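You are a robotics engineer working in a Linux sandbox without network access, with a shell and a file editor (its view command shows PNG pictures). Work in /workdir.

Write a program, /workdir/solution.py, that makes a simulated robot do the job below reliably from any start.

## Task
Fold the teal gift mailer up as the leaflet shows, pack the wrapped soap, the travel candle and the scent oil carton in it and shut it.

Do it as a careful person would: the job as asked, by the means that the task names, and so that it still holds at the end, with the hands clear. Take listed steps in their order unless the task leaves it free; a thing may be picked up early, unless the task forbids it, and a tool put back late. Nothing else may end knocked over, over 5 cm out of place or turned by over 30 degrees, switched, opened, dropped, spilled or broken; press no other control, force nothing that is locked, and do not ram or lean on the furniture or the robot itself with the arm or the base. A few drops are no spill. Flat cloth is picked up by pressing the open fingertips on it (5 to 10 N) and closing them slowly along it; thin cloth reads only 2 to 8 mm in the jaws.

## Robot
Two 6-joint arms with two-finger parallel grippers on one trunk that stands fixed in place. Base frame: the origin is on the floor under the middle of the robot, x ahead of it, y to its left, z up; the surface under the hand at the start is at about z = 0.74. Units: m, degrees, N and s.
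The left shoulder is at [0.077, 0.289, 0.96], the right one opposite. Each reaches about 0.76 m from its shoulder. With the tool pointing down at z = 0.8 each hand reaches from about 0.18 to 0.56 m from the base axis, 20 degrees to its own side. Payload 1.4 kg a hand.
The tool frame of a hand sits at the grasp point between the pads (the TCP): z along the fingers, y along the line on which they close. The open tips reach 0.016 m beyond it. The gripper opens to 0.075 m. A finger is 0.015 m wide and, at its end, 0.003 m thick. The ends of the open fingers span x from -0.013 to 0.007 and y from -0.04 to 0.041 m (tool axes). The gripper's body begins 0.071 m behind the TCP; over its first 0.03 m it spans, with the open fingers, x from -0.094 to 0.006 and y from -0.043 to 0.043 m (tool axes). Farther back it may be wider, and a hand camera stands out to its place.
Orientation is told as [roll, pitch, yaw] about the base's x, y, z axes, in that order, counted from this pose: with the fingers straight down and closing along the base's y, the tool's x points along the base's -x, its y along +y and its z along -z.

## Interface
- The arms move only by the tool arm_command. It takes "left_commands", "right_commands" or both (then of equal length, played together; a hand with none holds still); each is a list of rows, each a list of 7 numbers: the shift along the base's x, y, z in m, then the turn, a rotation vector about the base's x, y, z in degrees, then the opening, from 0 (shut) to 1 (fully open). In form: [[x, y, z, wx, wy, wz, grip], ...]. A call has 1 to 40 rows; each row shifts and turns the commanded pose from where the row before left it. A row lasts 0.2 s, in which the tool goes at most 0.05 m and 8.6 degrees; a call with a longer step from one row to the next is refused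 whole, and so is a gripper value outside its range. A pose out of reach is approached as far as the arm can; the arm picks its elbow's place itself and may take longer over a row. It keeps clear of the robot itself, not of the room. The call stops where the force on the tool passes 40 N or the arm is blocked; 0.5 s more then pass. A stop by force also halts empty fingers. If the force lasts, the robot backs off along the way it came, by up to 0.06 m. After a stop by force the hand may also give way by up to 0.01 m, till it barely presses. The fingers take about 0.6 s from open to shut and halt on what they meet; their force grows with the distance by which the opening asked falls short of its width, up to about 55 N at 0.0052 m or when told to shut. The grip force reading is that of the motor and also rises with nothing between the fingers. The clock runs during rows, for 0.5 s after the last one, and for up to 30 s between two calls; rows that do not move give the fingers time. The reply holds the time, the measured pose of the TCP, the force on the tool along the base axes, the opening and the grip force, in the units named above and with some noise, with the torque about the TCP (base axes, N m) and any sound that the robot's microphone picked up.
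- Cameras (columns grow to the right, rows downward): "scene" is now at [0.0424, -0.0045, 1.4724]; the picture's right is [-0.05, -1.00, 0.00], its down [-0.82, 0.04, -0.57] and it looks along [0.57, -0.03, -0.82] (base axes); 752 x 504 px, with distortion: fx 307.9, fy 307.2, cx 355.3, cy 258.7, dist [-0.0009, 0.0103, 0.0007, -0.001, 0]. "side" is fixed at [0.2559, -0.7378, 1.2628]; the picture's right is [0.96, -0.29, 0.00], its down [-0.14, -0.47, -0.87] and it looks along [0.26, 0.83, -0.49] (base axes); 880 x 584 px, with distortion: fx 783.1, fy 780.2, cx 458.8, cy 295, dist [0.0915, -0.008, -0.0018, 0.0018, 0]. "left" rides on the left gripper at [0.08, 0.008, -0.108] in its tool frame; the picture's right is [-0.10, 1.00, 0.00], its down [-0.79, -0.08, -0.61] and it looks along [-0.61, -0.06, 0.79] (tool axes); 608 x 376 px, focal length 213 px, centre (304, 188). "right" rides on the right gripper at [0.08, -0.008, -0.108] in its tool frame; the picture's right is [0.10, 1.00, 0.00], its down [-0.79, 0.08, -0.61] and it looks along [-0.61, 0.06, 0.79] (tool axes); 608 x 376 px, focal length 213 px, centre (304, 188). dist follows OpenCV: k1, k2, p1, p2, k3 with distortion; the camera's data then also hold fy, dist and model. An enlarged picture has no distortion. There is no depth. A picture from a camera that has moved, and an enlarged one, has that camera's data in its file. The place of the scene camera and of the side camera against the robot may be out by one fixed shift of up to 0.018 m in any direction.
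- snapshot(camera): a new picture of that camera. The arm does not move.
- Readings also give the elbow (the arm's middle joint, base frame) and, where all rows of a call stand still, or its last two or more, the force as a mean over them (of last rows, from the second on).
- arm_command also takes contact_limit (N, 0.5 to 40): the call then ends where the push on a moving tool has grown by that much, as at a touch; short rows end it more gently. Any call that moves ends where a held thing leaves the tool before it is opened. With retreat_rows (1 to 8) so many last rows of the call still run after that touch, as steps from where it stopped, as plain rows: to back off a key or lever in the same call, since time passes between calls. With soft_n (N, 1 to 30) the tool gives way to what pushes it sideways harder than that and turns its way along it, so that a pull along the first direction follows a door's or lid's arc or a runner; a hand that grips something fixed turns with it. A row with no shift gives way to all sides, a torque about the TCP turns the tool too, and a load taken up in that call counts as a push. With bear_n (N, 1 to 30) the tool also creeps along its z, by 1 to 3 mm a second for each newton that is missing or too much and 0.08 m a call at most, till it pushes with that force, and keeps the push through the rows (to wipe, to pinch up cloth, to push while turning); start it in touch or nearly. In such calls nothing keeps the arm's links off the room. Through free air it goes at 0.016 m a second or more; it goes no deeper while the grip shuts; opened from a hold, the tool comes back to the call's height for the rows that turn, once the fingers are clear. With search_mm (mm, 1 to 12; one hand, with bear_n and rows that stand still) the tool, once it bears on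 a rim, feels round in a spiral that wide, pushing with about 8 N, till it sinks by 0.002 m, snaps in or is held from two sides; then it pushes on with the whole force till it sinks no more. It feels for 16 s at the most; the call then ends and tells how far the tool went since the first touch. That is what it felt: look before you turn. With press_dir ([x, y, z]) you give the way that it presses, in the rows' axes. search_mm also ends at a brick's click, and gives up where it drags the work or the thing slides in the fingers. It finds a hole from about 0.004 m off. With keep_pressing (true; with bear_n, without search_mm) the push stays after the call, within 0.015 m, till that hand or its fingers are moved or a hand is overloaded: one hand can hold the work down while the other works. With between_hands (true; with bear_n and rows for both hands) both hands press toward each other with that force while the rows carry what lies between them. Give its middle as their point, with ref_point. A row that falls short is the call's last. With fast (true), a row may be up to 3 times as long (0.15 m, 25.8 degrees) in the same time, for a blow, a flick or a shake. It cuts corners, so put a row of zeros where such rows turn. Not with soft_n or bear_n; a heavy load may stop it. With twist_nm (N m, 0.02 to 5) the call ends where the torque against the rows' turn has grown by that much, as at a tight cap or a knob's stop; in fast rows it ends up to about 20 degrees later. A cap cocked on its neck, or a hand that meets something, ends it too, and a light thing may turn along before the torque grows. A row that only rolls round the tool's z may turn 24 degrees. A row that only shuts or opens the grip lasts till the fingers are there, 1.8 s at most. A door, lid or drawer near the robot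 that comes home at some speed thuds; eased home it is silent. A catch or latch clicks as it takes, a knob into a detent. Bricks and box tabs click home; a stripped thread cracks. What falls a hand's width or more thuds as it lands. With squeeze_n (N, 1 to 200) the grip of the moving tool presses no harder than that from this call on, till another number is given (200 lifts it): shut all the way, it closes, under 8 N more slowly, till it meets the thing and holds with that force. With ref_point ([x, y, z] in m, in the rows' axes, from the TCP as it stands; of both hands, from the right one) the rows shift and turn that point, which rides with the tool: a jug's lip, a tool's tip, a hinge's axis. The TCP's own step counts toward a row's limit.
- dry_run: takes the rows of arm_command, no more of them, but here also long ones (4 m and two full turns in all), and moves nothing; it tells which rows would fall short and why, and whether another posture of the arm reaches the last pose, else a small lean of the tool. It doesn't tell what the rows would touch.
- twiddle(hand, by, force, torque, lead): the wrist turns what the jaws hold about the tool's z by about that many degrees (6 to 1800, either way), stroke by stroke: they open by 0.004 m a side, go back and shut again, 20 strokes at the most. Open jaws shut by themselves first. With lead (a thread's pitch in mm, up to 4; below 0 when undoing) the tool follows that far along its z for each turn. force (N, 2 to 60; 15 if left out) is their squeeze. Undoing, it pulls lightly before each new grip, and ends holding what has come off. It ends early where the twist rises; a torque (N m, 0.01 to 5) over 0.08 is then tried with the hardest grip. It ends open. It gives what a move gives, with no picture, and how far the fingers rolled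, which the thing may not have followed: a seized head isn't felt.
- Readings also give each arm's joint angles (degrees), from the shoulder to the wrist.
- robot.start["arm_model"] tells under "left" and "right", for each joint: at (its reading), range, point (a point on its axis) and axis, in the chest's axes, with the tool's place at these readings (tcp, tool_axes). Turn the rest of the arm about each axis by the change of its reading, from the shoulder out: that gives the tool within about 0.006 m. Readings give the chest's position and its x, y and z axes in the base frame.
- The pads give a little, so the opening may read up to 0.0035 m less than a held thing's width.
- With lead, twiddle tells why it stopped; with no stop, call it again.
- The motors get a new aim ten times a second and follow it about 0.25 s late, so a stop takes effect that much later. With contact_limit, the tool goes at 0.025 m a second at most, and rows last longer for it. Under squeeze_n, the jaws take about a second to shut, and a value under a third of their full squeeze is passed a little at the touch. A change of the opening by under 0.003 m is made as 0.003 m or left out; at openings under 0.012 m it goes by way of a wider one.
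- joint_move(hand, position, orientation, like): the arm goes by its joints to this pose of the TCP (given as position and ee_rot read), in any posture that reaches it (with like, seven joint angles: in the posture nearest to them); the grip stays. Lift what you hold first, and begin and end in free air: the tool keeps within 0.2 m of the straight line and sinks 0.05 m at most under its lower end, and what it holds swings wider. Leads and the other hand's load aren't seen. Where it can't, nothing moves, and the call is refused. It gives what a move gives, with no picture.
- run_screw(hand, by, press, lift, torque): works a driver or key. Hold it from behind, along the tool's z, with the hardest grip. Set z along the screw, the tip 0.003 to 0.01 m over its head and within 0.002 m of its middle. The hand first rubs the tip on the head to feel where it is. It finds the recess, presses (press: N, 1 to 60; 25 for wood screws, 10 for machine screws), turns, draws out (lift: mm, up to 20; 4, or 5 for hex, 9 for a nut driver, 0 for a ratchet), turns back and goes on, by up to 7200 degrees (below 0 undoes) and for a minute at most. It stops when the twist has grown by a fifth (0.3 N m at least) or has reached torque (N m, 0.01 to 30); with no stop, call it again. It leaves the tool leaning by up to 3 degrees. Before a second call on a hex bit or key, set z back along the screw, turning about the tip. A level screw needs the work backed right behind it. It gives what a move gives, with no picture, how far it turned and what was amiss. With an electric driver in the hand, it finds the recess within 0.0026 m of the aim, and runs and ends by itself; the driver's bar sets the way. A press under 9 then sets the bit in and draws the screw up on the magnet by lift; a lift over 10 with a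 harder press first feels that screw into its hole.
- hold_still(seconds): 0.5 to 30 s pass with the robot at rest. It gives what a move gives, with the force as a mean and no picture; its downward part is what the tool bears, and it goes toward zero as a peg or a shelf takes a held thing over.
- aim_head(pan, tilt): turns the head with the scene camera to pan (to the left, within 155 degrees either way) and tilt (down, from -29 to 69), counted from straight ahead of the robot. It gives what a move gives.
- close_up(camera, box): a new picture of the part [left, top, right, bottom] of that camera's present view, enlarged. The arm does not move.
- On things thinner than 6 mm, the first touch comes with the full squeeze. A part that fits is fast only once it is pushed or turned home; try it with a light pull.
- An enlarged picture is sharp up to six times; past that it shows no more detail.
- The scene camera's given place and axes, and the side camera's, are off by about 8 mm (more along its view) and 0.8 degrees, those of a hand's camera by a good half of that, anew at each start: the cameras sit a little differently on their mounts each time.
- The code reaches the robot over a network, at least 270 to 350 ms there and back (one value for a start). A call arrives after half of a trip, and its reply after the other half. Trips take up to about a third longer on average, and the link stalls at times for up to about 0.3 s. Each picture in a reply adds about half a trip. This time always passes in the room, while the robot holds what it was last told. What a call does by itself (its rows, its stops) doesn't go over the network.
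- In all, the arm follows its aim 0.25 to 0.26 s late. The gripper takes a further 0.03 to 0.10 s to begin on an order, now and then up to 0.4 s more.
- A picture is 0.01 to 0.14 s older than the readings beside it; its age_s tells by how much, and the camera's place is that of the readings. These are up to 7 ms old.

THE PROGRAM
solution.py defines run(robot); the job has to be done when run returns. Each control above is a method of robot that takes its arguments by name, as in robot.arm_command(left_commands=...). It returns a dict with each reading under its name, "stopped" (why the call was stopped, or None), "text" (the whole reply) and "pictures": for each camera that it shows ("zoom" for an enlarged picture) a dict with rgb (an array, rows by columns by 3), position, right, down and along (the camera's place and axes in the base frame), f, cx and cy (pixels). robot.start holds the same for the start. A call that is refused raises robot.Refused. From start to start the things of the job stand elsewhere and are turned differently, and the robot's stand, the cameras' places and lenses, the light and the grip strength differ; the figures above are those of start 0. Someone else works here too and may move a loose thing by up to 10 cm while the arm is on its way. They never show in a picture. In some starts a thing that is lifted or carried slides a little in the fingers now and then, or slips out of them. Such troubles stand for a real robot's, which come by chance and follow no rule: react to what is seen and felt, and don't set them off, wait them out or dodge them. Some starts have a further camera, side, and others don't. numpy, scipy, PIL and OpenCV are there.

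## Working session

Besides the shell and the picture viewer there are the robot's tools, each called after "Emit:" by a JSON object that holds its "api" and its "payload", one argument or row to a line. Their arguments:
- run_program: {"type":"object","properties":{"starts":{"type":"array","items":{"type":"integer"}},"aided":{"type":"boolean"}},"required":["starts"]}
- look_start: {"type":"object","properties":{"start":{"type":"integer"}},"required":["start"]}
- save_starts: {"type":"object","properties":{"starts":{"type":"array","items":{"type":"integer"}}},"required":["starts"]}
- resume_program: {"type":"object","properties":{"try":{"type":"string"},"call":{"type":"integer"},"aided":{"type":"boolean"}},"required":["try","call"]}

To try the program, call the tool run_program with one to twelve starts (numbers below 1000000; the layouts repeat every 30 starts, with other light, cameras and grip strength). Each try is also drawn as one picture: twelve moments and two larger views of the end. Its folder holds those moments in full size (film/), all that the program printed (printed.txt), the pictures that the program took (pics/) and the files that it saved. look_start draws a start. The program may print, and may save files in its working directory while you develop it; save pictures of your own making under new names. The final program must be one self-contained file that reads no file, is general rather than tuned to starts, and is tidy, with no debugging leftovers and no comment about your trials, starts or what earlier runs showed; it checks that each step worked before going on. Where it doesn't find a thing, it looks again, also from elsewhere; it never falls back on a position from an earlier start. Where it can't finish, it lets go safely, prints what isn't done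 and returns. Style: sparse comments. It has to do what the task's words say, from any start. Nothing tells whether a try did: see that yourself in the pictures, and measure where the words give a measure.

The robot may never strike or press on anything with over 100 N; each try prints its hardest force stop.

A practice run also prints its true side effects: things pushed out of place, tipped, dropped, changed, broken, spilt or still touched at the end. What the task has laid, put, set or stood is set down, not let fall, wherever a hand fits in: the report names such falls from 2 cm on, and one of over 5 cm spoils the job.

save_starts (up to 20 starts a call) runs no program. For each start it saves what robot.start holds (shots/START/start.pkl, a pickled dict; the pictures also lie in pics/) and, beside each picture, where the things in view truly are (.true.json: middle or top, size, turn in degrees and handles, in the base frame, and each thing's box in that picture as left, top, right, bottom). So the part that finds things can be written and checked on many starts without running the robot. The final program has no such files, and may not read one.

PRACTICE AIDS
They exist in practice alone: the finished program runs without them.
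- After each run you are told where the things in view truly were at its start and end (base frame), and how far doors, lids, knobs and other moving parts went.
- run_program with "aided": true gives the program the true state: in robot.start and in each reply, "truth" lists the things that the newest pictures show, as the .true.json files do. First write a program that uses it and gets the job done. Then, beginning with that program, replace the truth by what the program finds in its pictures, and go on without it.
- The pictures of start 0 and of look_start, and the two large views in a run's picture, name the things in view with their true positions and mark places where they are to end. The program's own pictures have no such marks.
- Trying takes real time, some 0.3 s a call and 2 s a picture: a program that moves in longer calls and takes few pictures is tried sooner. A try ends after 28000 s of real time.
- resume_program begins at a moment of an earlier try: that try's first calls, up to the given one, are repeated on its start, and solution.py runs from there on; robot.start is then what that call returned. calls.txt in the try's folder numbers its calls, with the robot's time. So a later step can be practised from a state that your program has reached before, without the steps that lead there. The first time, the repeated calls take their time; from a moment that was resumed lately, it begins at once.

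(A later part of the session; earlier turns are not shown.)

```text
truly, at the end (base frame, m): teal gift mailer middle [0.431, 0.06, 0.741], turned -88.0 degrees; wrapped soap middle [0.429, 0.011, 0.753], turned -177.0 degrees; teal gift mailer inside top [0.435, 0.06, 0.743], turned -88.0 degrees; travel candle middle [0.448, 0.071, 0.755], turned -105.0 degrees; scent oil carton middle [0.426, 0.112, 0.755], turned -175.0 degrees; teal gift mailer left front ear middle [0.397, 0.149, 0.768], turned to 89.5 degrees (shut 90.0, open 0.0); teal gift mailer left wall top middle [0.428, 0.15, 0.796], turned to 92.2 degrees (shut 90.0, open 0.0); teal gift mailer left outer wall middle [0.428, 0.154, 0.769], turned to 89.5 degrees (shut 90.0, open 0.0); teal gift mailer left inner wall middle [0.428, 0.146, 0.769], turned to 87.0 degrees (shut 90.0, open 0.0); teal gift mailer left lid wing middle [0.429, 0.141, 0.774], turned to 92.8 degrees (shut 90.0, open 0.0); teal gift mailer left back ear middle [0.458, 0.151, 0.767], turned to 89.5 degrees (shut 90.0, open 0.0); teal gift mailer front wall middle [0.377, 0.058, 0.769], turned to 89.3 degrees (shut 90.0, open 0.0); teal gift mailer tuck flap middle [0.38, 0.058, 0.768], turned to 88.0 degrees (shut 90.0, open 0.0); teal gift mailer lid middle [0.432, 0.06, 0.794], turned to 91.5 degrees (shut 90.0, open 0.0)
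truly, parts that move: teal gift mailer front wall turns from 90 (shut) to 0 (open) degrees: 0 at the start, 0 to 151.4 on the way, 89.3 at the end; teal gift mailer right front ear turns from 90 (shut) to 0 (open) degrees: -0 at the start, -44.2 to 161 on the way, 89.5 at the end; teal gift mailer right outer wall turns from 90 (shut) to 0 (open) degrees: -0 at the start, -0.1 to 90.5 on the way, 89.5 at the end; teal gift mailer left front ear turns from 90 (shut) to 0 (open) degrees: -0 at the start, -44.2 to 153 on the way, 89.5 at the end; teal gift mailer right wall top turns from 90 (shut) to 0 (open) degrees: 0 at the start, -0.2 to 97.3 on the way, 83.4 at the end; teal gift mailer right inner wall turns from 90 (shut) to 0 (open) degrees: 0 at the start, 0 to 110.9 on the way, 96.1 at the end; teal gift mailer left outer wall turns from 90 (shut) to 0 (open) degrees: -0 at the start, -0.3 to 90.8 on the way, 89.5 at the end; teal gift mailer back wall turns from 90 (shut) to 0 (open) degrees: -0 at the start, -0 to 149.1 on the way, 91 at the end
.    0.5 -16.4] |  |  
  astride 2.5 r:[ 62. -24. 171.] F[ 0.1 -0.1  0.2] l:[-7. 87. 62.] F[ -0.    0.5 -16.5] |  | [424.  58.   0.] 
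  tuck 2.2 r:[117. -24. 140.] F[-1.1 -2.  -1. ] | back=85 lid=-30 tuck=118 | [427.  59.   2.] 
  eased r:[ 80. -24. 163.] F[-2.8 -2.5  1.7] | back=89 lid=-13 tuck=62 | [427.  59.   2.] 
  look 373 [427.7  83.2   1.3] 0.75/308 lid=-11 tuck=62 | off [ 0.7 24.2 -0.7] 
== fold_wing-1 call 373 t=894
  landed -0.9 l:[-11.  87.  62.] F[ 1.7 -1.6 -3.7] | Lou=90 |  
  bearing l:[-10.  88.  62.] F[  0.3  -0.5 -17.5] | Lou=90 |  
  peak r:[ 70. -50. 104.] F[ 1.1  0.4 -0.7] l:[-10.  89.  61.] F[  0.7  -1.  -18.4] | lid=-21 Lto=92 Lin=87 Rwi=166 | [428.  61.   2.] 
  look 401 [428.5  85.1   1.6] 0.74/306 Rwi=88 | off [ 0.5 24.1 -0.4] Lto 80!=92 Lin 100!=87
== fold_wing1 call 401 t=943
  landed 0.1 r:[ -9. -88.  59.] F[ 0.2  0.5 -0.6] | lid=-14 Rwi=88 |  
  bearing r:[ -8. -89.  59.] F[ -1.2  -0.8 -14.6] |  |  
  peak l:[ 75.  51. 106.] F[ 1.6 -0.2 -0.4] r:[ -9. -89.  61.] F[ -0.9  -0.6 -15.1] | lid=-23 Lwi=172 | [428.  60.   1.] 
  look 424 [429.1  84.3   1.2] 0.73/302 Lwi=92 | off [ 1.1 24.3  0.2] Lto 80!=92 Lin 100!=87
== crease_lid1 call 424 t=985
  landed 0.0 r:[ -9. -88.  60.] F[ 0.8  0.9 -1.7] | lid=-14 Lwi=93 |  
  bearing r:[-10. -89.  60.] F[ -0.8  -0.3 -20.7] |  |  
  look 450 [428.5  84.2   1.2] 0.57/155 lid=73 tuck=53 | off [ 0.5 24.2 -0.8] lid 73!=42 tuck 53!=62 Lto 80!=92 Lin 100!=87
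  lid 44.7 62.6
== tuck_in1 call 454 t=1041
  landed 2.2 r:[-11. -86.  60.] F[ 0.2  0.1 -0.6] | back=91 lid=42 |  
  landed -0.1 r:[-11. -88.  60.] F[ 0.5  0.4 -0.9] |  |  
  bearing r:[-10. -89.  61.] F[ -0.3  -0.1 -21.1] |  |  
  ! 474 arm_command stopped in row 3 (left hand): the held thing left the tool; the commanded pose is now the measured one []
  over (72, 4, 14) l:[-42. -17.  66.] F[-2.   1.4 -0.4] r:[-10. -87.  60.] F[-0.5 -1.  -0.6] | back=90 lid=84 tuck=95 Rto=84 Rin=96 | [431.  60.   2.] 
  over (75, 4.5, -10) l:[-41. -17.  73.] F[-1.3  0.7 -1.1] r:[-10. -87.  60.] F[-0.5 -1.1 -0.6] |  | [431.  60.   2.] 
  pressed 0.4 l:[-42. -17.  64.] F[ -0.9  -0.9 -17.6] r:[-10. -88.  60.] F[-0.5 -1.  -0.6] | lid=92 tuck=88 | [431.  60.   2.] 
  look 484 [432.2  84.4   1.8] 0.54/162 lid=90 tuck=88 | off [ 1.2 24.4 -0.2] Lto 80!=92 Lin 100!=87
  lid 87.0 88
The mailer is folded, packed and shut.
== end call 488 t=1102
END front=89 back=91 lid=92 tuck=88 Lfrea=90 Lbaea=90 Lou=90 Lto=92 Lin=87 Lwi=93 Rfrea=90 Rbaea=90 Rou=90 Rto=83 Rin=96 Rwi=88

start 108: the program ran to its end; ended at 1131 s after 516 calls; force stops 1, the hardest at 40 N; side effects: none; picture: runs/082_start108/film.png
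truly, at the start (base frame, m): teal gift mailer middle [0.465, 0.105, 0.741], turned -91.0 degrees; wrapped soap middle [0.487, -0.183, 0.759], turned -82.0 degrees; teal gift mailer inside top [0.469, 0.105, 0.743], turned -91.0 degrees; travel candle middle [0.577, -0.18, 0.761], turned -85.0 degrees; scent oil carton middle [0.661, -0.167, 0.761], turned -90.0 degrees; teal gift mailer front wall middle [0.384, 0.106, 0.741], turned to 0.0 degrees (shut 90.0, open 0.0); teal gift mailer left front ear middle [0.386, 0.219, 0.741], turned to -0.0 degrees (shut 90.0, open 0.0); teal gift mailer right front ear middle [0.383, -0.008, 0.741], turned to -0.0 degrees (shut 90.0, open 0.0); teal gift mailer left outer wall middle [0.466, 0.226, 0.741], turned to -0.0 degrees (shut 90.0, open 0.0); teal gift mailer right outer wall middle [0.463, -0.016, 0.741], turned to -0.0 degrees (shut 90.0, open 0.0); teal gift mailer left wall top middle [0.467, 0.257, 0.741], turned to 0.0 degrees (shut 90.0, open 0.0); teal gift mailer right wall top middle [0.463, -0.047, 0.741], turned to 0.0 degrees (shut 90.0, open 0.0); teal gift mailer left inner wall middle [0.467, 0.287, 0.741], turned to 0.0 degrees (shut 90.0, open 0.0); teal gift mailer back wall middle [0.546, 0.104, 0.741], turned to -0.0 degrees (shut 90.0, open 0.0); teal gift mailer right inner wall middle [0.462, -0.077, 0.741], turned to 0.0 degrees (shut 90.0, open 0.0); teal gift mailer left back ear middle [0.547, 0.217, 0.741], turned to 0.0 degrees (shut 90.0, open 0.0)
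truly, at the end (base frame, m): teal gift mailer middle [0.424, 0.085, 0.741], turned -87.0 degrees; wrapped soap middle [0.417, 0.041, 0.753], turned -175.0 degrees; teal gift mailer inside top [0.428, 0.085, 0.743], turned -87.0 degrees; travel candle middle [0.442, 0.099, 0.755], turned -95.0 degrees; scent oil carton middle [0.417, 0.141, 0.755], turned -176.0 degrees; teal gift mailer left front ear middle [0.389, 0.173, 0.768], turned to 89.5 degrees (shut 90.0, open 0.0); teal gift mailer left wall top middle [0.419, 0.175, 0.796], turned to 93.1 degrees (shut 90.0, open 0.0); teal gift mailer left outer wall middle [0.419, 0.178, 0.769], turned to 89.5 degrees (shut 90.0, open 0.0); teal gift mailer left inner wall middle [0.42, 0.171, 0.769], turned to 86.1 degrees (shut 90.0, open 0.0); teal gift mailer left lid wing middle [0.42, 0.165, 0.774], turned to 95.1 degrees (shut 90.0, open 0.0); teal gift mailer left back ear middle [0.449, 0.176, 0.767], turned to 89.5 degrees (shut 90.0, open 0.0); teal gift mailer front wall middle [0.37, 0.082, 0.769], turned to 89.2 degrees (shut 90.0, open 0.0); teal gift mailer tuck flap middle [0.373, 0.082, 0.768], turned to 88.2 degrees (shut 90.0, open 0.0); teal gift mailer lid middle [0.424, 0.085, 0.794], turned to 91.3 degrees (shut 90.0, open 0.0); gift goods board middle [0.575, -0.176, 0.744], turned -85.0 degrees
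truly, parts that move: teal gift mailer front wall turns from 90 (shut) to 0 (open) degrees: 0 at the start, 0 to 153.1 on the way, 89.2 at the end; teal gift mailer left front ear turns from 90 (shut) to 0 (open) degrees: -0 at the start, -49.4 to 153.8 on the way, 89.5 at the end; teal gift mailer right front ear turns from 90 (shut) to 0 (open) degrees: -0 at the start, -49.4 to 171.9 on the way, 89.5 at the end; teal gift mailer left outer wall turns from 90 (shut) to 0 (open) degrees: -0 at the start, -0.4 to 90.5 on the way, 89.5 at the end; teal gift mailer right outer wall turns from 90 (shut) to 0 (open) degrees: -0 at the start, -0.1 to 90.7 on the way, 89.5 at the end; teal gift mailer left wall top turns from 90 (shut) to 0 (open) degrees: 0 at the start, 0 to 98.2 on the way, 93.1 at the end; teal gift mailer right wall top turns from 90 (shut) to 0 (open) degrees: 0 at the start, -0.1 to 97.8 on the way, 92.8 at the end; teal gift mailer left inner wall turns from 90 (shut) to 0 (open) degrees: 0 at the start, 0 to 99.8 on the way, 86.1 at the end
g l:[-10.  88.  61.] F[ -0.4   0.1 -16.4] | Lou=90 |  
  peak r:[ 73. -50. 104.] F[ 1.2  0.1 -0.7] l:[-10.  88.  61.] F[ -0.3   0.1 -16.4] | back=88 lid=-25 Rwi=172 | [424.  81.   3.] 
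  look 419 [425.7  72.8   2.9] 0.75/321 Rwi=93 | off [ 1.7 -8.2 -0.1] Lto 80!=93 Lin 100!=86
== fold_wing1 call 419 t=955
  landed 4.1 r:[-10. -84.  64.] F[ 0.6  0.5 -1.6] | back=89 lid=-16 Lou=90 Rwi=93 |  
  landed 1.8 r:[ -9. -86.  64.] F[ 0.3  0.1 -1. ] |  |  
  bearing r:[ -8. -85.  66.] F[ -0.8  -1.2 -15.4] | Rto=83 Rin=98 |  
   HALTED the finger is not on the wall
  look 428 [426.6  74.    3.2] 0.74/318  | off [ 2.6 -8.   0.2] Lto 80!=93 Lin 100!=86
== fold_wing2 call 428 t=974
  landed 4.6 r:[-10. -83.  64.] F[ 0.7  0.4 -1.6] |  |  
  landed 2.6 r:[-10. -85.  64.] F[ 0.4 -0.2 -1. ] |  |  
  landed 1.0 r:[-11. -87.  64.] F[ 0.5 -0.1 -0.8] | Rin=96 |  
  bearing r:[ -8. -88.  66.] F[ -0.5  -0.9 -15.7] | Rto=84 |  
  peak l:[ 74.  52. 103.] F[ 3.9 -3.4 -2.5] r:[ -9. -87.  62.] F[ -0.3  -1.  -16. ] | lid=-26 Lwi=172 Rto=91 Rin=90 | [425.  82.   3.] 
  look 456 [426.8  74.    3.5] 0.72/300 Lwi=94 Rwi=89 | off [ 1.8 -8.   0.5] Lto 80!=93 Lin 100!=86
== crease_lid1 call 456 t=1022
  landed 1.5 r:[-13. -86.  60.] F[ 0.5  0.4 -1.1] | lid=-16 Lwi=95 Rto=90 |  
  bearing r:[-11. -86.  60.] F[ -1.2  -1.2 -19.9] | Rou=90 Rto=94 Rin=87 |  
  look 479 [425.7  73.3   3.3] 0.57/156 lid=75 tuck=60 | off [ 1.7 -8.7  0.3] lid 75!=39 tuck 60!=66 Lto 80!=93 Lin 100!=86
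  lid 40.9 68.4
== tuck_in1 call 483 t=1074
  landed 1.9 r:[-11. -86.  61.] F[ 0.4  0.3 -0.9] | back=91 lid=39 tuck=66 Rou=90 Rto=93 |  
  bearing r:[ -9. -87.  61.] F[ -1.   -0.9 -20.3] | Rou=90 Rto=94 |  
  ! 502 arm_command stopped in row 9 (left hand): the held thing left the tool; the commanded pose is now the measured one []
  over (72, 4, 14) l:[-43. -17.  67.] F[-1.   0.4 -1.6] r:[ -8. -85.  61.] F[-0.2 -0.7 -1.1] | lid=82 tuck=97 Rou=90 Rto=93 | [424.  85.   3.] 
  over (75, 4.5, -10) l:[-44. -15.  72.] F[-0.7  0.  -1.8] r:[ -9. -85.  61.] F[-0.2 -0.7 -1.1] | lid=84 tuck=95 | [424.  85.   3.] 
  pressed -0.1 l:[-43. -15.  64.] F[ -1.   -1.2 -18. ] r:[ -8. -85.  61.] F[-0.3 -0.6 -1.1] | lid=91 tuck=88 | [424.  85.   3.] 
  look 512 [426.  76.   3.] 0.48/145 lid=90 tuck=88 | off [ 2. -9.  0.] Lto 80!=93 Lin 100!=86
  lid 86.9 88
The mailer is folded, packed and shut.
== end call 516 t=1131
END front=89 back=91 lid=91 tuck=88 Lfrea=90 Lbaea=90 Lou=90 Lto=93 Lin=86 Lwi=95 Rfrea=90 Rbaea=90 Rou=90 Rto=93 Rin=86 Rwi=93

start 110: the program ran to its end; ended at 1351 s after 612 calls; force stops 0; side effects: none; picture: runs/082_start110/film.png
truly, at the start (base frame, m): teal gift mailer middle [0.504, 0.196, 0.741], turned -102.0 degrees; wrapped soap middle [0.586, -0.151, 0.759], turned 107.0 degrees; teal gift mailer inside top [0.508, 0.195, 0.743], turned -102.0 degrees; travel candle middle [0.498, -0.168, 0.761], turned 104.0 degrees; scent oil carton middle [0.417, -0.195, 0.761], turned 99.0 degrees; teal gift mailer right front ear middle [0.403, 0.101, 0.741], turned to -0.0 degrees (shut 90.0, open 0.0); teal gift mailer front wall middle [0.425, 0.213, 0.741], turned to 0.0 degrees (shut 90.0, open 0.0); teal gift mailer right outer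 wall middle [0.48, 0.078, 0.741], turned to -0.0 degrees (shut 90.0, open 0.0); teal gift mailer right wall top middle [0.474, 0.047, 0.741], turned to 0.0 degrees (shut 90.0, open 0.0); teal gift mailer right inner wall middle [0.468, 0.018, 0.741], turned to 0.0 degrees (shut 90.0, open 0.0); teal gift mailer left front ear middle [0.449, 0.324, 0.741], turned to -0.0 degrees (shut 90.0, open 0.0); teal gift mailer right back ear middle [0.56, 0.069, 0.741], turned to 0.0 degrees (shut 90.0, open 0.0); teal gift mailer back wall middle [0.584, 0.18, 0.741], turned to -0.0 degrees (shut 90.0, open 0.0); teal gift mailer left outer wall middle [0.529, 0.315, 0.741], turned to -0.0 degrees (shut 90.0, open 0.0); teal gift mailer left wall top middle [0.535, 0.345, 0.741], turned to 0.0 degrees (shut 90.0, open 0.0); teal gift mailer left inner wall middle [0.541, 0.375, 0.741], turned to 0.0 degrees (shut 90.0, open 0.0)
truly, at the end (base frame, m): teal gift mailer middle [0.418, 0.056, 0.741], turned -86.0 degrees; wrapped soap middle [0.421, -0.005, 0.753], turned -176.0 degrees; teal gift mailer inside top [0.422, 0.056, 0.743], turned -86.0 degrees; travel candle middle [0.436, 0.045, 0.755], turned 90.0 degrees; scent oil carton middle [0.405, 0.102, 0.755], turned 10.0 degrees; teal gift mailer left wall top middle [0.413, 0.146, 0.796], turned to 93.1 degrees (shut 90.0, open 0.0); teal gift mailer left front ear middle [0.382, 0.144, 0.768], turned to 89.5 degrees (shut 90.0, open 0.0); teal gift mailer left outer wall middle [0.413, 0.149, 0.769], turned to 89.5 degrees (shut 90.0, open 0.0); teal gift mailer left lid wing middle [0.411, 0.135, 0.791], turned to 96.3 degrees (shut 90.0, open 0.0); gift goods board middle [0.499, -0.172, 0.744], turned 104.0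 degrees; teal gift mailer left inner wall middle [0.413, 0.142, 0.769], turned to 86.2 degrees (shut 90.0, open 0.0); teal gift mailer left back ear middle [0.443, 0.148, 0.768], turned to 89.5 degrees (shut 90.0, open 0.0); teal gift mailer right front ear middle [0.393, -0.036, 0.768], turned to 89.5 degrees (shut 90.0, open 0.0); teal gift mailer right wall top middle [0.424, -0.034, 0.797], turned to 89.7 degrees (shut 90.0, open 0.0)
truly, parts that move: teal gift mailer right front ear turns from 90 (shut) to 0 (open) degrees: -0 at the start, -38.3 to 165 on the way, 89.5 at the end; teal gift mailer front wall turns from 90 (shut) to 0 (open) degrees: 0 at the start, 0 to 150 on the way, 89.5 at the end; teal gift mailer right outer wall turns from 90 (shut) to 0 (open) degrees: -0 at the start, -0.1 to 90.5 on the way, 89.5 at the end; teal gift mailer right wall top turns from 90 (shut) to 0 (open) degrees: 0 at the start, 0 to 96.9 on the way, 89.7 at the end; teal gift mailer right inner wall turns from 90 (shut) to 0 (open) degrees: 0 at the start, 0 to 110.4 on the way, 90.1 at the end; teal gift mailer left front ear turns from 90 (shut) to 0 (open) degrees: -0 at the start, -38.3 to 151.6 on the way, 89.5 at the end; teal gift mailer right back ear turns from 90 (shut) to 0 (open) degrees: 0 at the start, -27.2 to 161.6 on the way, 89.5 at the end; teal gift mailer back wall turns from 90 (shut) to 0 (open) degrees: -0 at the start, -0 to 148.6 on the way, 90.1 at the end
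  bearing r:[ -7. -87.  61.] F[ -1.5  -1.2 -14.6] |  |  
  peak l:[ 74.  51. 104.] F[ 1.8 -0.9 -1.1] r:[ -7. -87.  61.] F[ -1.4  -1.2 -14.6] | lid=-24 Lwi=172 | [418.  56.   4.] 
  look 510 [428.7  51.9   3.5] 0.73/303 Lwi=96 | off [10.7 -4.1 -0.5] Lto 80!=93 Lin 100!=86 Rto 80!=90
== crease_lid1 call 510 t=1150
  landed 1.0 r:[ -9. -87.  61.] F[ 0.3  0.5 -1.3] | lid=-16 Lwi=96 |  
  bearing r:[ -9. -88.  60.] F[ -1.3  -1.1 -20.1] |  |  
  look 536 [428.9  51.8   3.7] 0.56/184 lid=47 tuck=-36 | off [10.9 -4.2 -0.3] tuck -36!=66 Lto 80!=93 Lin 100!=86 Rto 80!=90
  lid 44.5 67.7
== tuck_in1 call 540 t=1208
  landed 0.9 r:[-11. -87.  62.] F[ 0.4  0.7 -1.5] | back=91 lid=42 |  
  bearing r:[-10. -87.  60.] F[ -1.4  -1.2 -19.8] |  |  
  over (72, 4, 14) l:[-35. -21.  76.] F[-1.4  0.  -3.9] r:[-10. -87.  61.] F[ -1.4  -1.3 -19.8] | back=89 lid=74 tuck=101 | [418.  56.   4.] 
  over (75, 4.5, -10) l:[-33. -22.  83.] F[-1.9  0.4 -3.8] r:[-10. -87.  61.] F[ -1.4  -1.3 -19.8] | back=91 | [418.  56.   4.] 
  pressed 18.3 l:[-36. -23.  82.] F[ -0.6  -3.7 -23.6] r:[ -9. -87.  61.] F[ -1.4  -1.4 -19.8] |  | [418.  56.   4.] 
  look 569 [429.   51.7   3.6] 0.40/116 lid=90 tuck=88 | off [11.  -4.3 -0.4] Lto 80!=93 Lin 100!=86 Rto 80!=90
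  look 571 [428.3  51.7   3.4] 0.35/108 lid=76 | off [10.3 -4.3 -0.6] Lto 80!=93 Lin 100!=86 Rto 80!=90
  look 573 [428.4  51.7   3.5] 0.42/148 lid=86 tuck=-45 | off [10.4 -4.3 -0.5] Lto 80!=93 Lin 100!=86 Rto 80!=90
  lid 77.1 92
== press_lid1 call 577 t=1270
  pressed 17.7 l:[-40. -19.  82.] F[ -0.4  -4.8 -24.4] r:[-206. -457.  179.] F[-0.3 -0.2  0.6] | lid=75 tuck=100 | [418.  56.   4.] 
  look 584 [428.3  51.6   3.5] 0.46/133 lid=90 tuck=88 | off [10.3 -4.4 -0.5] Lto 80!=93 Lin 100!=86 Rto 80!=90
  lid 77.1 92
== press_lid2 call 588 t=1296
  pressed 17.7 l:[-43. -19.  82.] F[ -0.4  -4.4 -24.4] r:[-205. -460.  177.] F[-0.1  0.1  2.6] | back=90 | [418.  56.   4.] 
  look 595 [428.3  51.6   3.5] 0.47/138  | off [10.3 -4.4 -0.5] Lto 80!=93 Lin 100!=86 Rto 80!=90
  lid 77.0 92
== press_lid3 call 599 t=1322
  pressed 17.8 l:[-41. -19.  82.] F[ -0.4  -4.8 -24.9] r:[-209. -461.  176.] F[0.2 0.3 4.2] |  | [418.  56.   4.] 
  look 606 [428.3  51.6   3.5] 0.48/140  | off [10.3 -4.4 -0.5] Lto 80!=93 Lin 100!=86 Rto 80!=90
  lid 77.0 99
Not done: the mailer is not shut (the lid does not stay shut).
== end call 612 t=1350
END front=90 back=90 lid=75 tuck=100 Lfrea=90 Lbaea=90 Lou=90 Lto=93 Lin=86 Lwi=96 Rfrea=90 Rbaea=90 Rou=90 Rto=90 Rin=90 Rwi=92

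start 116: the program ran to its end; ended at 1205 s after 570 calls; force stops 0; side effects: none; picture: runs/082_start116/film.png
truly, at the start (base frame, m): teal gift mailer middle [0.334, 0.128, 0.741], turned -126.0 degrees; wrapped soap middle [0.279, -0.395, 0.759], turned 5.0 degrees; teal gift mailer inside top [0.337, 0.126, 0.743], turned -126.0 degrees; travel candle middle [0.28, -0.305, 0.761], turned 2.0 degrees; scent oil carton middle [0.27, -0.22, 0.761], turned -3.0 degrees; teal gift mailer right outer wall middle [0.263, 0.03, 0.741], turned to -0.0 degrees (shut 90.0, open 0.0); teal gift mailer right wall top middle [0.245, 0.005, 0.741], turned to 0.0 degrees (shut 90.0, open 0.0); teal gift mailer right inner wall middle [0.227, -0.019, 0.741], turned to 0.0 degrees (shut 90.0, open 0.0); teal gift mailer right front ear middle [0.202, 0.083, 0.741], turned to -0.0 degrees (shut 90.0, open 0.0); teal gift mailer right back ear middle [0.332, -0.011, 0.741], turned to 0.0 degrees (shut 90.0, open 0.0); teal gift mailer front wall middle [0.268, 0.176, 0.741], turned to 0.0 degrees (shut 90.0, open 0.0); teal gift mailer back wall middle [0.4, 0.081, 0.741], turned to -0.0 degrees (shut 90.0, open 0.0); teal gift mailer right lid wing middle [0.406, -0.049, 0.741], turned to 0.0 degrees (shut 90.0, open 0.0); gift goods board middle [0.276, -0.305, 0.744], turned 2.0 degrees; teal gift mailer lid middle [0.465, 0.034, 0.741], turned to -0.0 degrees (shut 90.0, open 0.0); teal gift mailer left outer wall middle [0.405, 0.226, 0.741], turned to -0.0 degrees (shut 90.0, open 0.0)
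truly, at the end (base frame, m): teal gift mailer middle [0.429, 0.025, 0.741], turned -96.0 degrees; wrapped soap middle [0.422, 0.002, 0.753], turned -5.0 degrees; teal gift mailer inside top [0.433, 0.025, 0.743], turned -96.0 degrees; travel candle middle [0.443, 0.05, 0.755], turned -67.0 degrees; scent oil carton middle [0.422, 0.088, 0.755], turned -4.0 degrees; gift goods board middle [0.276, -0.305, 0.744], turned 2.0 degrees; teal gift mailer left front ear middle [0.407, 0.118, 0.768], turned to 89.5 degrees (shut 90.0, open 0.0); teal gift mailer left wall top middle [0.438, 0.115, 0.796], turned to 92.8 degrees (shut 90.0, open 0.0); teal gift mailer left outer wall middle [0.438, 0.118, 0.769], turned to 89.5 degrees (shut 90.0, open 0.0); teal gift mailer left inner wall middle [0.438, 0.111, 0.769], turned to 86.4 degrees (shut 90.0, open 0.0); teal gift mailer left lid wing middle [0.438, 0.107, 0.774], turned to 88.9 degrees (shut 90.0, open 0.0); teal gift mailer right wall top middle [0.421, -0.065, 0.796], turned to 94.6 degrees (shut 90.0, open 0.0); teal gift mailer right front ear middle [0.39, -0.062, 0.768], turned to 89.5 degrees (shut 90.0, open 0.0); teal gift mailer right outer wall middle [0.42, -0.068, 0.769], turned to 89.5 degrees (shut 90.0, open 0.0); teal gift mailer left back ear middle [0.468, 0.112, 0.767], turned to 89.5 degrees (shut 90.0, open 0.0); teal gift mailer right inner wall middle [0.421, -0.061, 0.769], turned to 84.7 degrees (shut 90.0, open 0.0)
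truly, parts that move: teal gift mailer right outer wall turns from 90 (shut) to 0 (open) degrees: -0 at the start, -0.1 to 90.5 on the way, 89.5 at the end; teal gift mailer right wall top turns from 90 (shut) to 0 (open) degrees: 0 at the start, 0 to 97.7 on the way, 94.6 at the end; teal gift mailer right inner wall turns from 90 (shut) to 0 (open) degrees: 0 at the start, 0 to 108.9 on the way, 84.7 at the end; teal gift mailer right front ear turns from 90 (shut) to 0 (open) degrees: -0 at the start, -36 to 168.1 on the way, 89.5 at the end; teal gift mailer right back ear turns from 90 (shut) to 0 (open) degrees: 0 at the start, -33.6 to 165.9 on the way, 89.5 at the end; teal gift mailer front wall turns from 90 (shut) to 0 (open) degrees: 0 at the start, 0 to 149.4 on the way, 89.3 at the end; teal gift mailer back wall turns from 90 (shut) to 0 (open) degrees: -0 at the start, -0.1 to 150.6 on the way, 91.1 at the end; teal gift mailer right lid wing turns from 90 (shut) to 0 (open) degrees: 0 at the start, 0 to 172 on the way, 93.2 at the end
6.4] | lid=-20 Lwi=150 Rto=94 Rin=86 | [426.  72.  -4.] 
  look 464 [426.   83.1  -3.5] 0.72/313 Lwi=81 | off [ 0.  11.1  0.5] Lto 80!=94 Lin 100!=86
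== fold_wing2 call 464 t=1009
  landed 1.5 r:[-11. -86.  59.] F[-0.1 -0.2 -0.3] | lid=-16 Lwi=81 Rto=93 |  
  bearing r:[-12. -86.  59.] F[ -1.1  -1.6 -14.2] | Rto=94 |  
  peak l:[ 74.  50. 103.] F[ 0.  -0.6 -0.6] r:[-13. -87.  58.] F[ -1.4  -2.  -13.4] | lid=-20 Lwi=142 | [435.  62. -11.] 
  look 482 [434.9  73.2 -10.6] 0.70/321 Lwi=84 | off [-0.1 11.2  0.4] Lto 80!=94 Lin 100!=86
== slide1 call 482 t=1043
   route [434.9  73.2 -10.6] [412.  44.   0.] 3
  look 491 [416.9  49.2   0.6] 0.70/297  | off [-0.1 10.2  0.6] Lto 80!=93 Lin 100!=86 Rto 80!=93 Rin 100!=86
== fold_wing3 call 491 t=1062
  landed 2.0 r:[-10. -86.  61.] F[ 0.3  0.5 -1.2] | lid=-15 Lin=86 Lwi=84 Rto=93 |  
  bearing r:[ -9. -88.  60.] F[ -1.4  -1.2 -14.6] | Rto=95 |  
  peak l:[ 72.  49. 104.] F[ 1.7 -1.5 -1.2] r:[-10. -89.  59.] F[ -1.8  -1.5 -13.7] | lid=-20 Lwi=148 Rin=84 | [424.  30.  -6.] 
  look 509 [424.2  40.4  -5.1] 0.76/323  | off [ 0.2 10.4  0.9] Lto 80!=93 Lin 100!=86 Rto 80!=95
== crease_lid1 call 509 t=1096
  landed 2.1 r:[-10. -86.  62.] F[ 0.5  1.  -1.7] | lid=-16 Lwi=86 |  
  landed 0.3 r:[-11. -88.  62.] F[ 0.8  1.3 -2.2] |  |  
  bearing r:[-11. -87.  61.] F[ -1.1  -1.2 -19.8] |  |  
  look 535 [424.6  40.6  -4.8] 0.54/187 lid=47 tuck=57 | off [ 0.6 10.6  1.2] Lto 80!=93 Lin 100!=86 Rto 80!=95
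  lid 44.1 68.2
== tuck_in1 call 539 t=1151
  landed 1.1 r:[-11. -87.  62.] F[ 0.6  1.2 -2.2] | back=91 lid=42 |  
  bearing r:[-12. -88.  58.] F[ -1.2  -1.2 -19.6] |  |  
  ! 556 arm_command stopped in row 3 (left hand): the held thing left the tool; the commanded pose is now the measured one []
  over (72, 4, 14) l:[-34. -22.  74.] F[-2.   1.  -2.1] r:[-10. -88.  60.] F[-0.4 -0.4 -1.1] | back=90 lid=79 tuck=99 Lwi=88 Rwi=108 | [429.  25.  -6.] 
  over (75, 4.5, -10) l:[-34. -22.  81.] F[-1.6  0.4 -3. ] r:[-10. -88.  60.] F[-0.4 -0.3 -1.2] | Rwi=109 | [429.  25.  -6.] 
  pressed 2.2 l:[-36. -21.  66.] F[ -1.1  -0.3 -17.4] r:[-10. -88.  61.] F[-0.2 -0.1 -1.4] | lid=91 tuck=88 Lto=93 Rwi=93 | [429.  25.  -5.] 
  look 566 [429.3  35.9  -4.7] 0.57/169 lid=90 tuck=88 | off [ 0.3 10.9  1.3] Lto 80!=93 Lin 100!=86 Rto 80!=95 Rin 100!=85
  lid 87.1 88
The mailer is folded, packed and shut.
== end call 570 t=1205
END front=89 back=91 lid=91 tuck=88 Lfrea=90 Lbaea=90 Lou=90 Lto=93 Lin=86 Lwi=89 Rfrea=90 Rbaea=90 Rou=90 Rto=95 Rin=85 Rwi=93

start 117: the program ran to its end; ended at 906 s after 415 calls; force stops 0; side effects: none; picture: runs/082_start117/film.png
truly, at the start (base frame, m): teal gift mailer middle [0.414, 0.242, 0.741], turned -69.0 degrees; wrapped soap middle [0.487, -0.105, 0.759], turned -62.0 degrees; teal gift mailer inside top [0.417, 0.243, 0.743], turned -69.0 degrees; travel candle middle [0.57, -0.071, 0.761], turned -65.0 degrees; scent oil carton middle [0.645, -0.029, 0.761], turned -70.0 degrees; teal gift mailer front wall middle [0.338, 0.213, 0.741], turned to 0.0 degrees (shut 90.0, open 0.0); teal gift mailer right front ear middle [0.379, 0.107, 0.741], turned to -0.0 degrees (shut 90.0, open 0.0); teal gift mailer left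 front ear middle [0.298, 0.319, 0.741], turned to -0.0 degrees (shut 90.0, open 0.0); teal gift mailer right outer wall middle [0.457, 0.128, 0.741], turned to -0.0 degrees (shut 90.0, open 0.0); teal gift mailer right wall top middle [0.468, 0.1, 0.741], turned to 0.0 degrees (shut 90.0, open 0.0); teal gift mailer right inner wall middle [0.479, 0.071, 0.741], turned to 0.0 degrees (shut 90.0, open 0.0); teal gift mailer left outer wall middle [0.371, 0.355, 0.741], turned to -0.0 degrees (shut 90.0, open 0.0); teal gift mailer back wall middle [0.49, 0.271, 0.741], turned to -0.0 degrees (shut 90.0, open 0.0); teal gift mailer left wall top middle [0.36, 0.383, 0.741], turned to 0.0 degrees (shut 90.0, open 0.0); teal gift mailer right back ear middle [0.529, 0.164, 0.741], turned to 0.0 degrees (shut 90.0, open 0.0); teal gift mailer left inner wall middle [0.349, 0.412, 0.741], turned to 0.0 degrees (shut 90.0, open 0.0)
truly, at the end (base frame, m): teal gift mailer middle [0.419, 0.083, 0.741], turned -87.0 degrees; wrapped soap middle [0.487, -0.105, 0.759], turned -62.0 degrees; teal gift mailer inside top [0.423, 0.083, 0.743], turned -87.0 degrees; travel candle middle [0.57, -0.071, 0.761], turned -65.0 degrees; scent oil carton middle [0.645, -0.029, 0.761], turned -70.0 degrees; teal gift mailer left inner wall middle [0.412, 0.218, 0.817], turned to 7.7 degrees (shut 90.0, open 0.0); teal gift mailer left wall top middle [0.413, 0.211, 0.788], turned to 17.2 degrees (shut 90.0, open 0.0); teal gift mailer left front ear middle [0.384, 0.172, 0.768], turned to 86.3 degrees (shut 90.0, open 0.0); teal gift mailer left outer wall middle [0.414, 0.193, 0.763], turned to 51.8 degrees (shut 90.0, open 0.0); teal gift mailer left lid wing middle [0.455, 0.165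, 0.851], turned to 93.7 degrees (shut 90.0, open 0.0); teal gift mailer left back ear middle [0.446, 0.173, 0.769], turned to 91.7 degrees (shut 90.0, open 0.0); teal gift mailer front wall middle [0.365, 0.08, 0.769], turned to 88.9 degrees (shut 90.0, open 0.0); teal gift mailer tuck flap middle [0.483, 0.086, 0.925], turned to -0.0 degrees (shut 90.0, open 0.0); teal gift mailer lid middle [0.478, 0.085, 0.849], turned to -1.5 degrees (shut 90.0, open 0.0)
truly, parts that move: teal gift mailer front wall turns from 90 (shut) to 0 (open) degrees: 0 at the start, 0 to 151.5 on the way, 88.9 at the end; teal gift mailer right front ear turns from 90 (shut) to 0 (open) degrees: -0 at the start, -44.3 to 168.9 on the way, 89.5 at the end; teal gift mailer left front ear turns from 90 (shut) to 0 (open) degrees: -0 at the start, -44.3 to 151.8 on the way, 86.3 at the end; teal gift mailer right outer wall turns from 90 (shut) to 0 (open) degrees: -0 at the start, -0.1 to 90.5 on the way, 89.5 at the end; teal gift mailer right wall top turns from 90 (shut) to 0 (open) degrees: 0 at the start, -0.4 to 95.6 on the way, 84 at the end; teal gift mailer right inner wall turns from 90 (shut) to 0 (open) degrees: 0 at the start, 0 to 109 on the way, 95.2 at the end; teal gift mailer left outer wall turns from 90 (shut) to 0 (open) degrees: -0 at the start, -0.4 to 91.1 on the way, 51.8 at the end; teal gift mailer back wall turns from 90 (shut) to 0 (open) degrees: -0 at the start, -0.1 to 148.9 on the way, 87.8 at the end
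9.2] | Lfrea=91 Lto=19 Lin=10 | [410.  63.   7.] 
  down 1.0 33.1 l:[ -0. 118.  38.] F[  5.2  -5.8 -15.5] | Lfrea=96 Lbaea=98 Lto=32 Lin=2 | [410.  63.   7.] 
  down 3.0 33.0 l:[  0. 119.  37.] F[  4.4  -5.6 -16.3] | Lfrea=100 Lbaea=102 | [410.  63.   7.] 
  down 5.0 33.0 l:[  1. 120.  36.] F[  3.7  -5.5 -17. ] | Lfrea=102 Lbaea=103 | [410.  63.   7.] 
  down 7.0 33.0 l:[  1. 121.  33.] F[  2.8  -5.4 -17. ] | Lfrea=103 Lbaea=104 Lin=2 | [410.  63.   7.] 
  down 9.0 32.9 l:[  1. 121.  33.] F[  2.3  -5.1 -18.2] | Lfrea=105 Lbaea=106 | [410.  63.   7.] 
  down 11.0 32.9 l:[  1. 121.  33.] F[  2.3  -4.8 -20.2] |  | [410.  63.   7.] 
  down 13.0 32.9 l:[  1. 123.  29.] F[  1.2  -4.8 -19.7] | Lfrea=106 Lbaea=107 Lto=34 Lin=1 | [410.  63.   7.] 
  pinched 0.0 l:[  0. 106.  21.] F[-0.2 -2.2 -2.1] | Lfrea=94 Lbaea=95 Lto=25 Lin=14 | [410.  63.   7.] 
   HALTED the side wall is not in the jaws
  look 371 [424.   78.8   7.5] 0.88/312 Lto=22 Lin=8 | off [14.  15.8  0.5] Lto 22!=17
== slide2 call 371 t=821
   route [424.   78.8   7.5] [436. 108.   2.] 3
  look 380 [435.4 103.5   1.8] 0.88/311  | off [14.4 16.5 -0.2] Lto 23!=17
== roll_side5 call 380 t=843
  rolled l:[ -5. 109.  69.] F[  4.7  -2.8 -15.3] | Lfrea=90 Lbaea=92 Lto=24 Lin=-1 Rto=84 Rin=95 | [419.  83.   3.] 
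  bent l:[ -3. 113.  51.] F[ 2.7 -4.1 -8.8] | Lto=20 Lin=9 | [419.  83.   3.] 
  down 1.0 31.6 l:[  4. 116.  40.] F[  5.4  -5.5 -14.7] | Lfrea=94 Lbaea=95 Lto=31 Lin=1 | [419.  83.   3.] 
  down 3.0 31.6 l:[  5. 116.  39.] F[  4.4  -5.4 -15.6] | Lfrea=96 Lbaea=97 | [419.  83.   3.] 
  down 5.0 31.6 l:[  5. 117.  38.] F[  3.9  -5.4 -16.5] | Lfrea=97 Lbaea=98 | [419.  83.   3.] 
  down 7.0 31.6 l:[  6. 118.  36.] F[  3.   -5.3 -16.6] | Lfrea=99 Lbaea=100 | [419.  83.   3.] 
  down 9.0 31.5 l:[  6. 119.  35.] F[  2.3  -5.2 -17.4] | Lfrea=101 Lbaea=102 Lin=2 | [419.  83.   3.] 
  down 11.0 31.5 l:[  6. 120.  33.] F[  1.5  -5.1 -17.6] | Lfrea=102 Lbaea=103 | [419.  83.   3.] 
  down 13.0 31.3 l:[  6. 120.  32.] F[  1.2  -4.9 -19. ] | Lfrea=104 Lbaea=105 Lto=32 | [419.  83.   3.] 
  pinched 0.8 l:[  4. 105.  24.] F[ 0.2 -2.5 -3.1] | Lfrea=94 Lbaea=94 Lto=24 Lin=12 | [419.  83.   3.] 
   HALTED the side wall is not in the jaws
  look 413 [433.   98.8   3. ] 0.90/317  | off [14.  15.8 -0. ] Lto 22!=17
Not done: the mailer is not folded, not packed, not shut (a side wall does not lock).
== end call 415 t=906
END front=89 back=88 Lfrea=86 Lbaea=92 Lou=52 Lto=17 Lin=8 Lwi=94 Rfrea=90 Rbaea=89 Rou=90 Rto=84 Rin=95

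start 118: the program ran to its end; ended at 977 s after 448 calls; force stops 0; side effects: none; picture: runs/082_start118/film.png
truly, at the start (base frame, m): teal gift mailer middle [0.442, 0.096, 0.741], turned -74.0 degrees; wrapped soap middle [0.471, -0.308, 0.759], turned -39.0 degrees; teal gift mailer inside top [0.445, 0.097, 0.743], turned -74.0 degrees; travel candle middle [0.534, -0.244, 0.761], turned -42.0 degrees; scent oil carton middle [0.586, -0.176, 0.761], turned -47.0 degrees; teal gift mailer front wall middle [0.364, 0.074, 0.741], turned to 0.0 degrees (shut 90.0, open 0.0); teal gift mailer left front ear middle [0.333, 0.183, 0.741], turned to -0.0 degrees (shut 90.0, open 0.0); teal gift mailer left outer wall middle [0.408, 0.212, 0.741], turned to -0.0 degrees (shut 90.0, open 0.0); teal gift mailer left wall top middle [0.399, 0.242, 0.741], turned to 0.0 degrees (shut 90.0, open 0.0); teal gift mailer left inner wall middle [0.39, 0.271, 0.741], turned to 0.0 degrees (shut 90.0, open 0.0); teal gift mailer right front ear middle [0.396, -0.035, 0.741], turned to -0.0 degrees (shut 90.0, open 0.0); teal gift mailer left back ear middle [0.487, 0.228, 0.741], turned to 0.0 degrees (shut 90.0, open 0.0); teal gift mailer back wall middle [0.52, 0.119, 0.741], turned to -0.0 degrees (shut 90.0, open 0.0); teal gift mailer right outer wall middle [0.475, -0.02, 0.741], turned to -0.0 degrees (shut 90.0, open 0.0); teal gift mailer right wall top middle [0.484, -0.049, 0.741], turned to 0.0 degrees (shut 90.0, open 0.0); teal gift mailer right back ear middle [0.55, 0.01, 0.741], turned to 0.0 degrees (shut 90.0, open 0.0)
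truly, at the end (base frame, m): teal gift mailer middle [0.419, 0.097, 0.741], turned -87.0 degrees; wrapped soap middle [0.417, 0.047, 0.753], turned 4.0 degrees; teal gift mailer inside top [0.423, 0.097, 0.743], turned -87.0 degrees; travel candle middle [0.436, 0.107, 0.755], turned -46.0 degrees; scent oil carton middle [0.408, 0.143, 0.755], turned 7.0 degrees; teal gift mailer left front ear middle [0.382, 0.185, 0.768], turned to 89.5 degrees (shut 90.0, open 0.0); teal gift mailer left wall top middle [0.413, 0.187, 0.796], turned to 93.0 degrees (shut 90.0, open 0.0); teal gift mailer left outer wall middle [0.413, 0.19, 0.769], turned to 89.5 degrees (shut 90.0, open 0.0); teal gift mailer left inner wall middle [0.413, 0.183, 0.769], turned to 86.3 degrees (shut 90.0, open 0.0); teal gift mailer left lid wing middle [0.414, 0.178, 0.774], turned to 93.1 degrees (shut 90.0, open 0.0); teal gift mailer left back ear middle [0.443, 0.189, 0.767], turned to 89.5 degrees (shut 90.0, open 0.0); gift goods board middle [0.531, -0.241, 0.744], turned -42.0 degrees; teal gift mailer front wall middle [0.364, 0.094, 0.769], turned to 89.3 degrees (shut 90.0, open 0.0); teal gift mailer tuck flap middle [0.367, 0.094, 0.768], turned to 88.0 degrees (shut 90.0, open 0.0); teal gift mailer lid middle [0.419, 0.097, 0.794], turned to 91.5 degrees (shut 90.0, open 0.0)
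truly, parts that move: teal gift mailer front wall turns from 90 (shut) to 0 (open) degrees: 0 at the start, 0 to 148.9 on the way, 89.3 at the end; teal gift mailer left front ear turns from 90 (shut) to 0 (open) degrees: -0 at the start, -34.2 to 153.1 on the way, 89.5 at the end; teal gift mailer left outer wall turns from 90 (shut) to 0 (open) degrees: -0 at the start, -0.3 to 90.5 on the way, 89.5 at the end; teal gift mailer left wall top turns from 90 (shut) to 0 (open) degrees: 0 at the start, 0 to 98.5 on the way, 93 at the end; teal gift mailer left inner wall turns from 90 (shut) to 0 (open) degrees: 0 at the start, 0 to 108.5 on the way, 86.3 at the end; teal gift mailer right front ear turns from 90 (shut) to 0 (open) degrees: -0 at the start, -34.2 to 161 on the way, 89.5 at the end; teal gift mailer left back ear turns from 90 (shut) to 0 (open) degrees: 0 at the start, -27.7 to 172 on the way, 89.5 at the end; teal gift mailer back wall turns from 90 (shut) to 0 (open) degrees: -0 at the start, -0.1 to 148.9 on the way, 91 at the end
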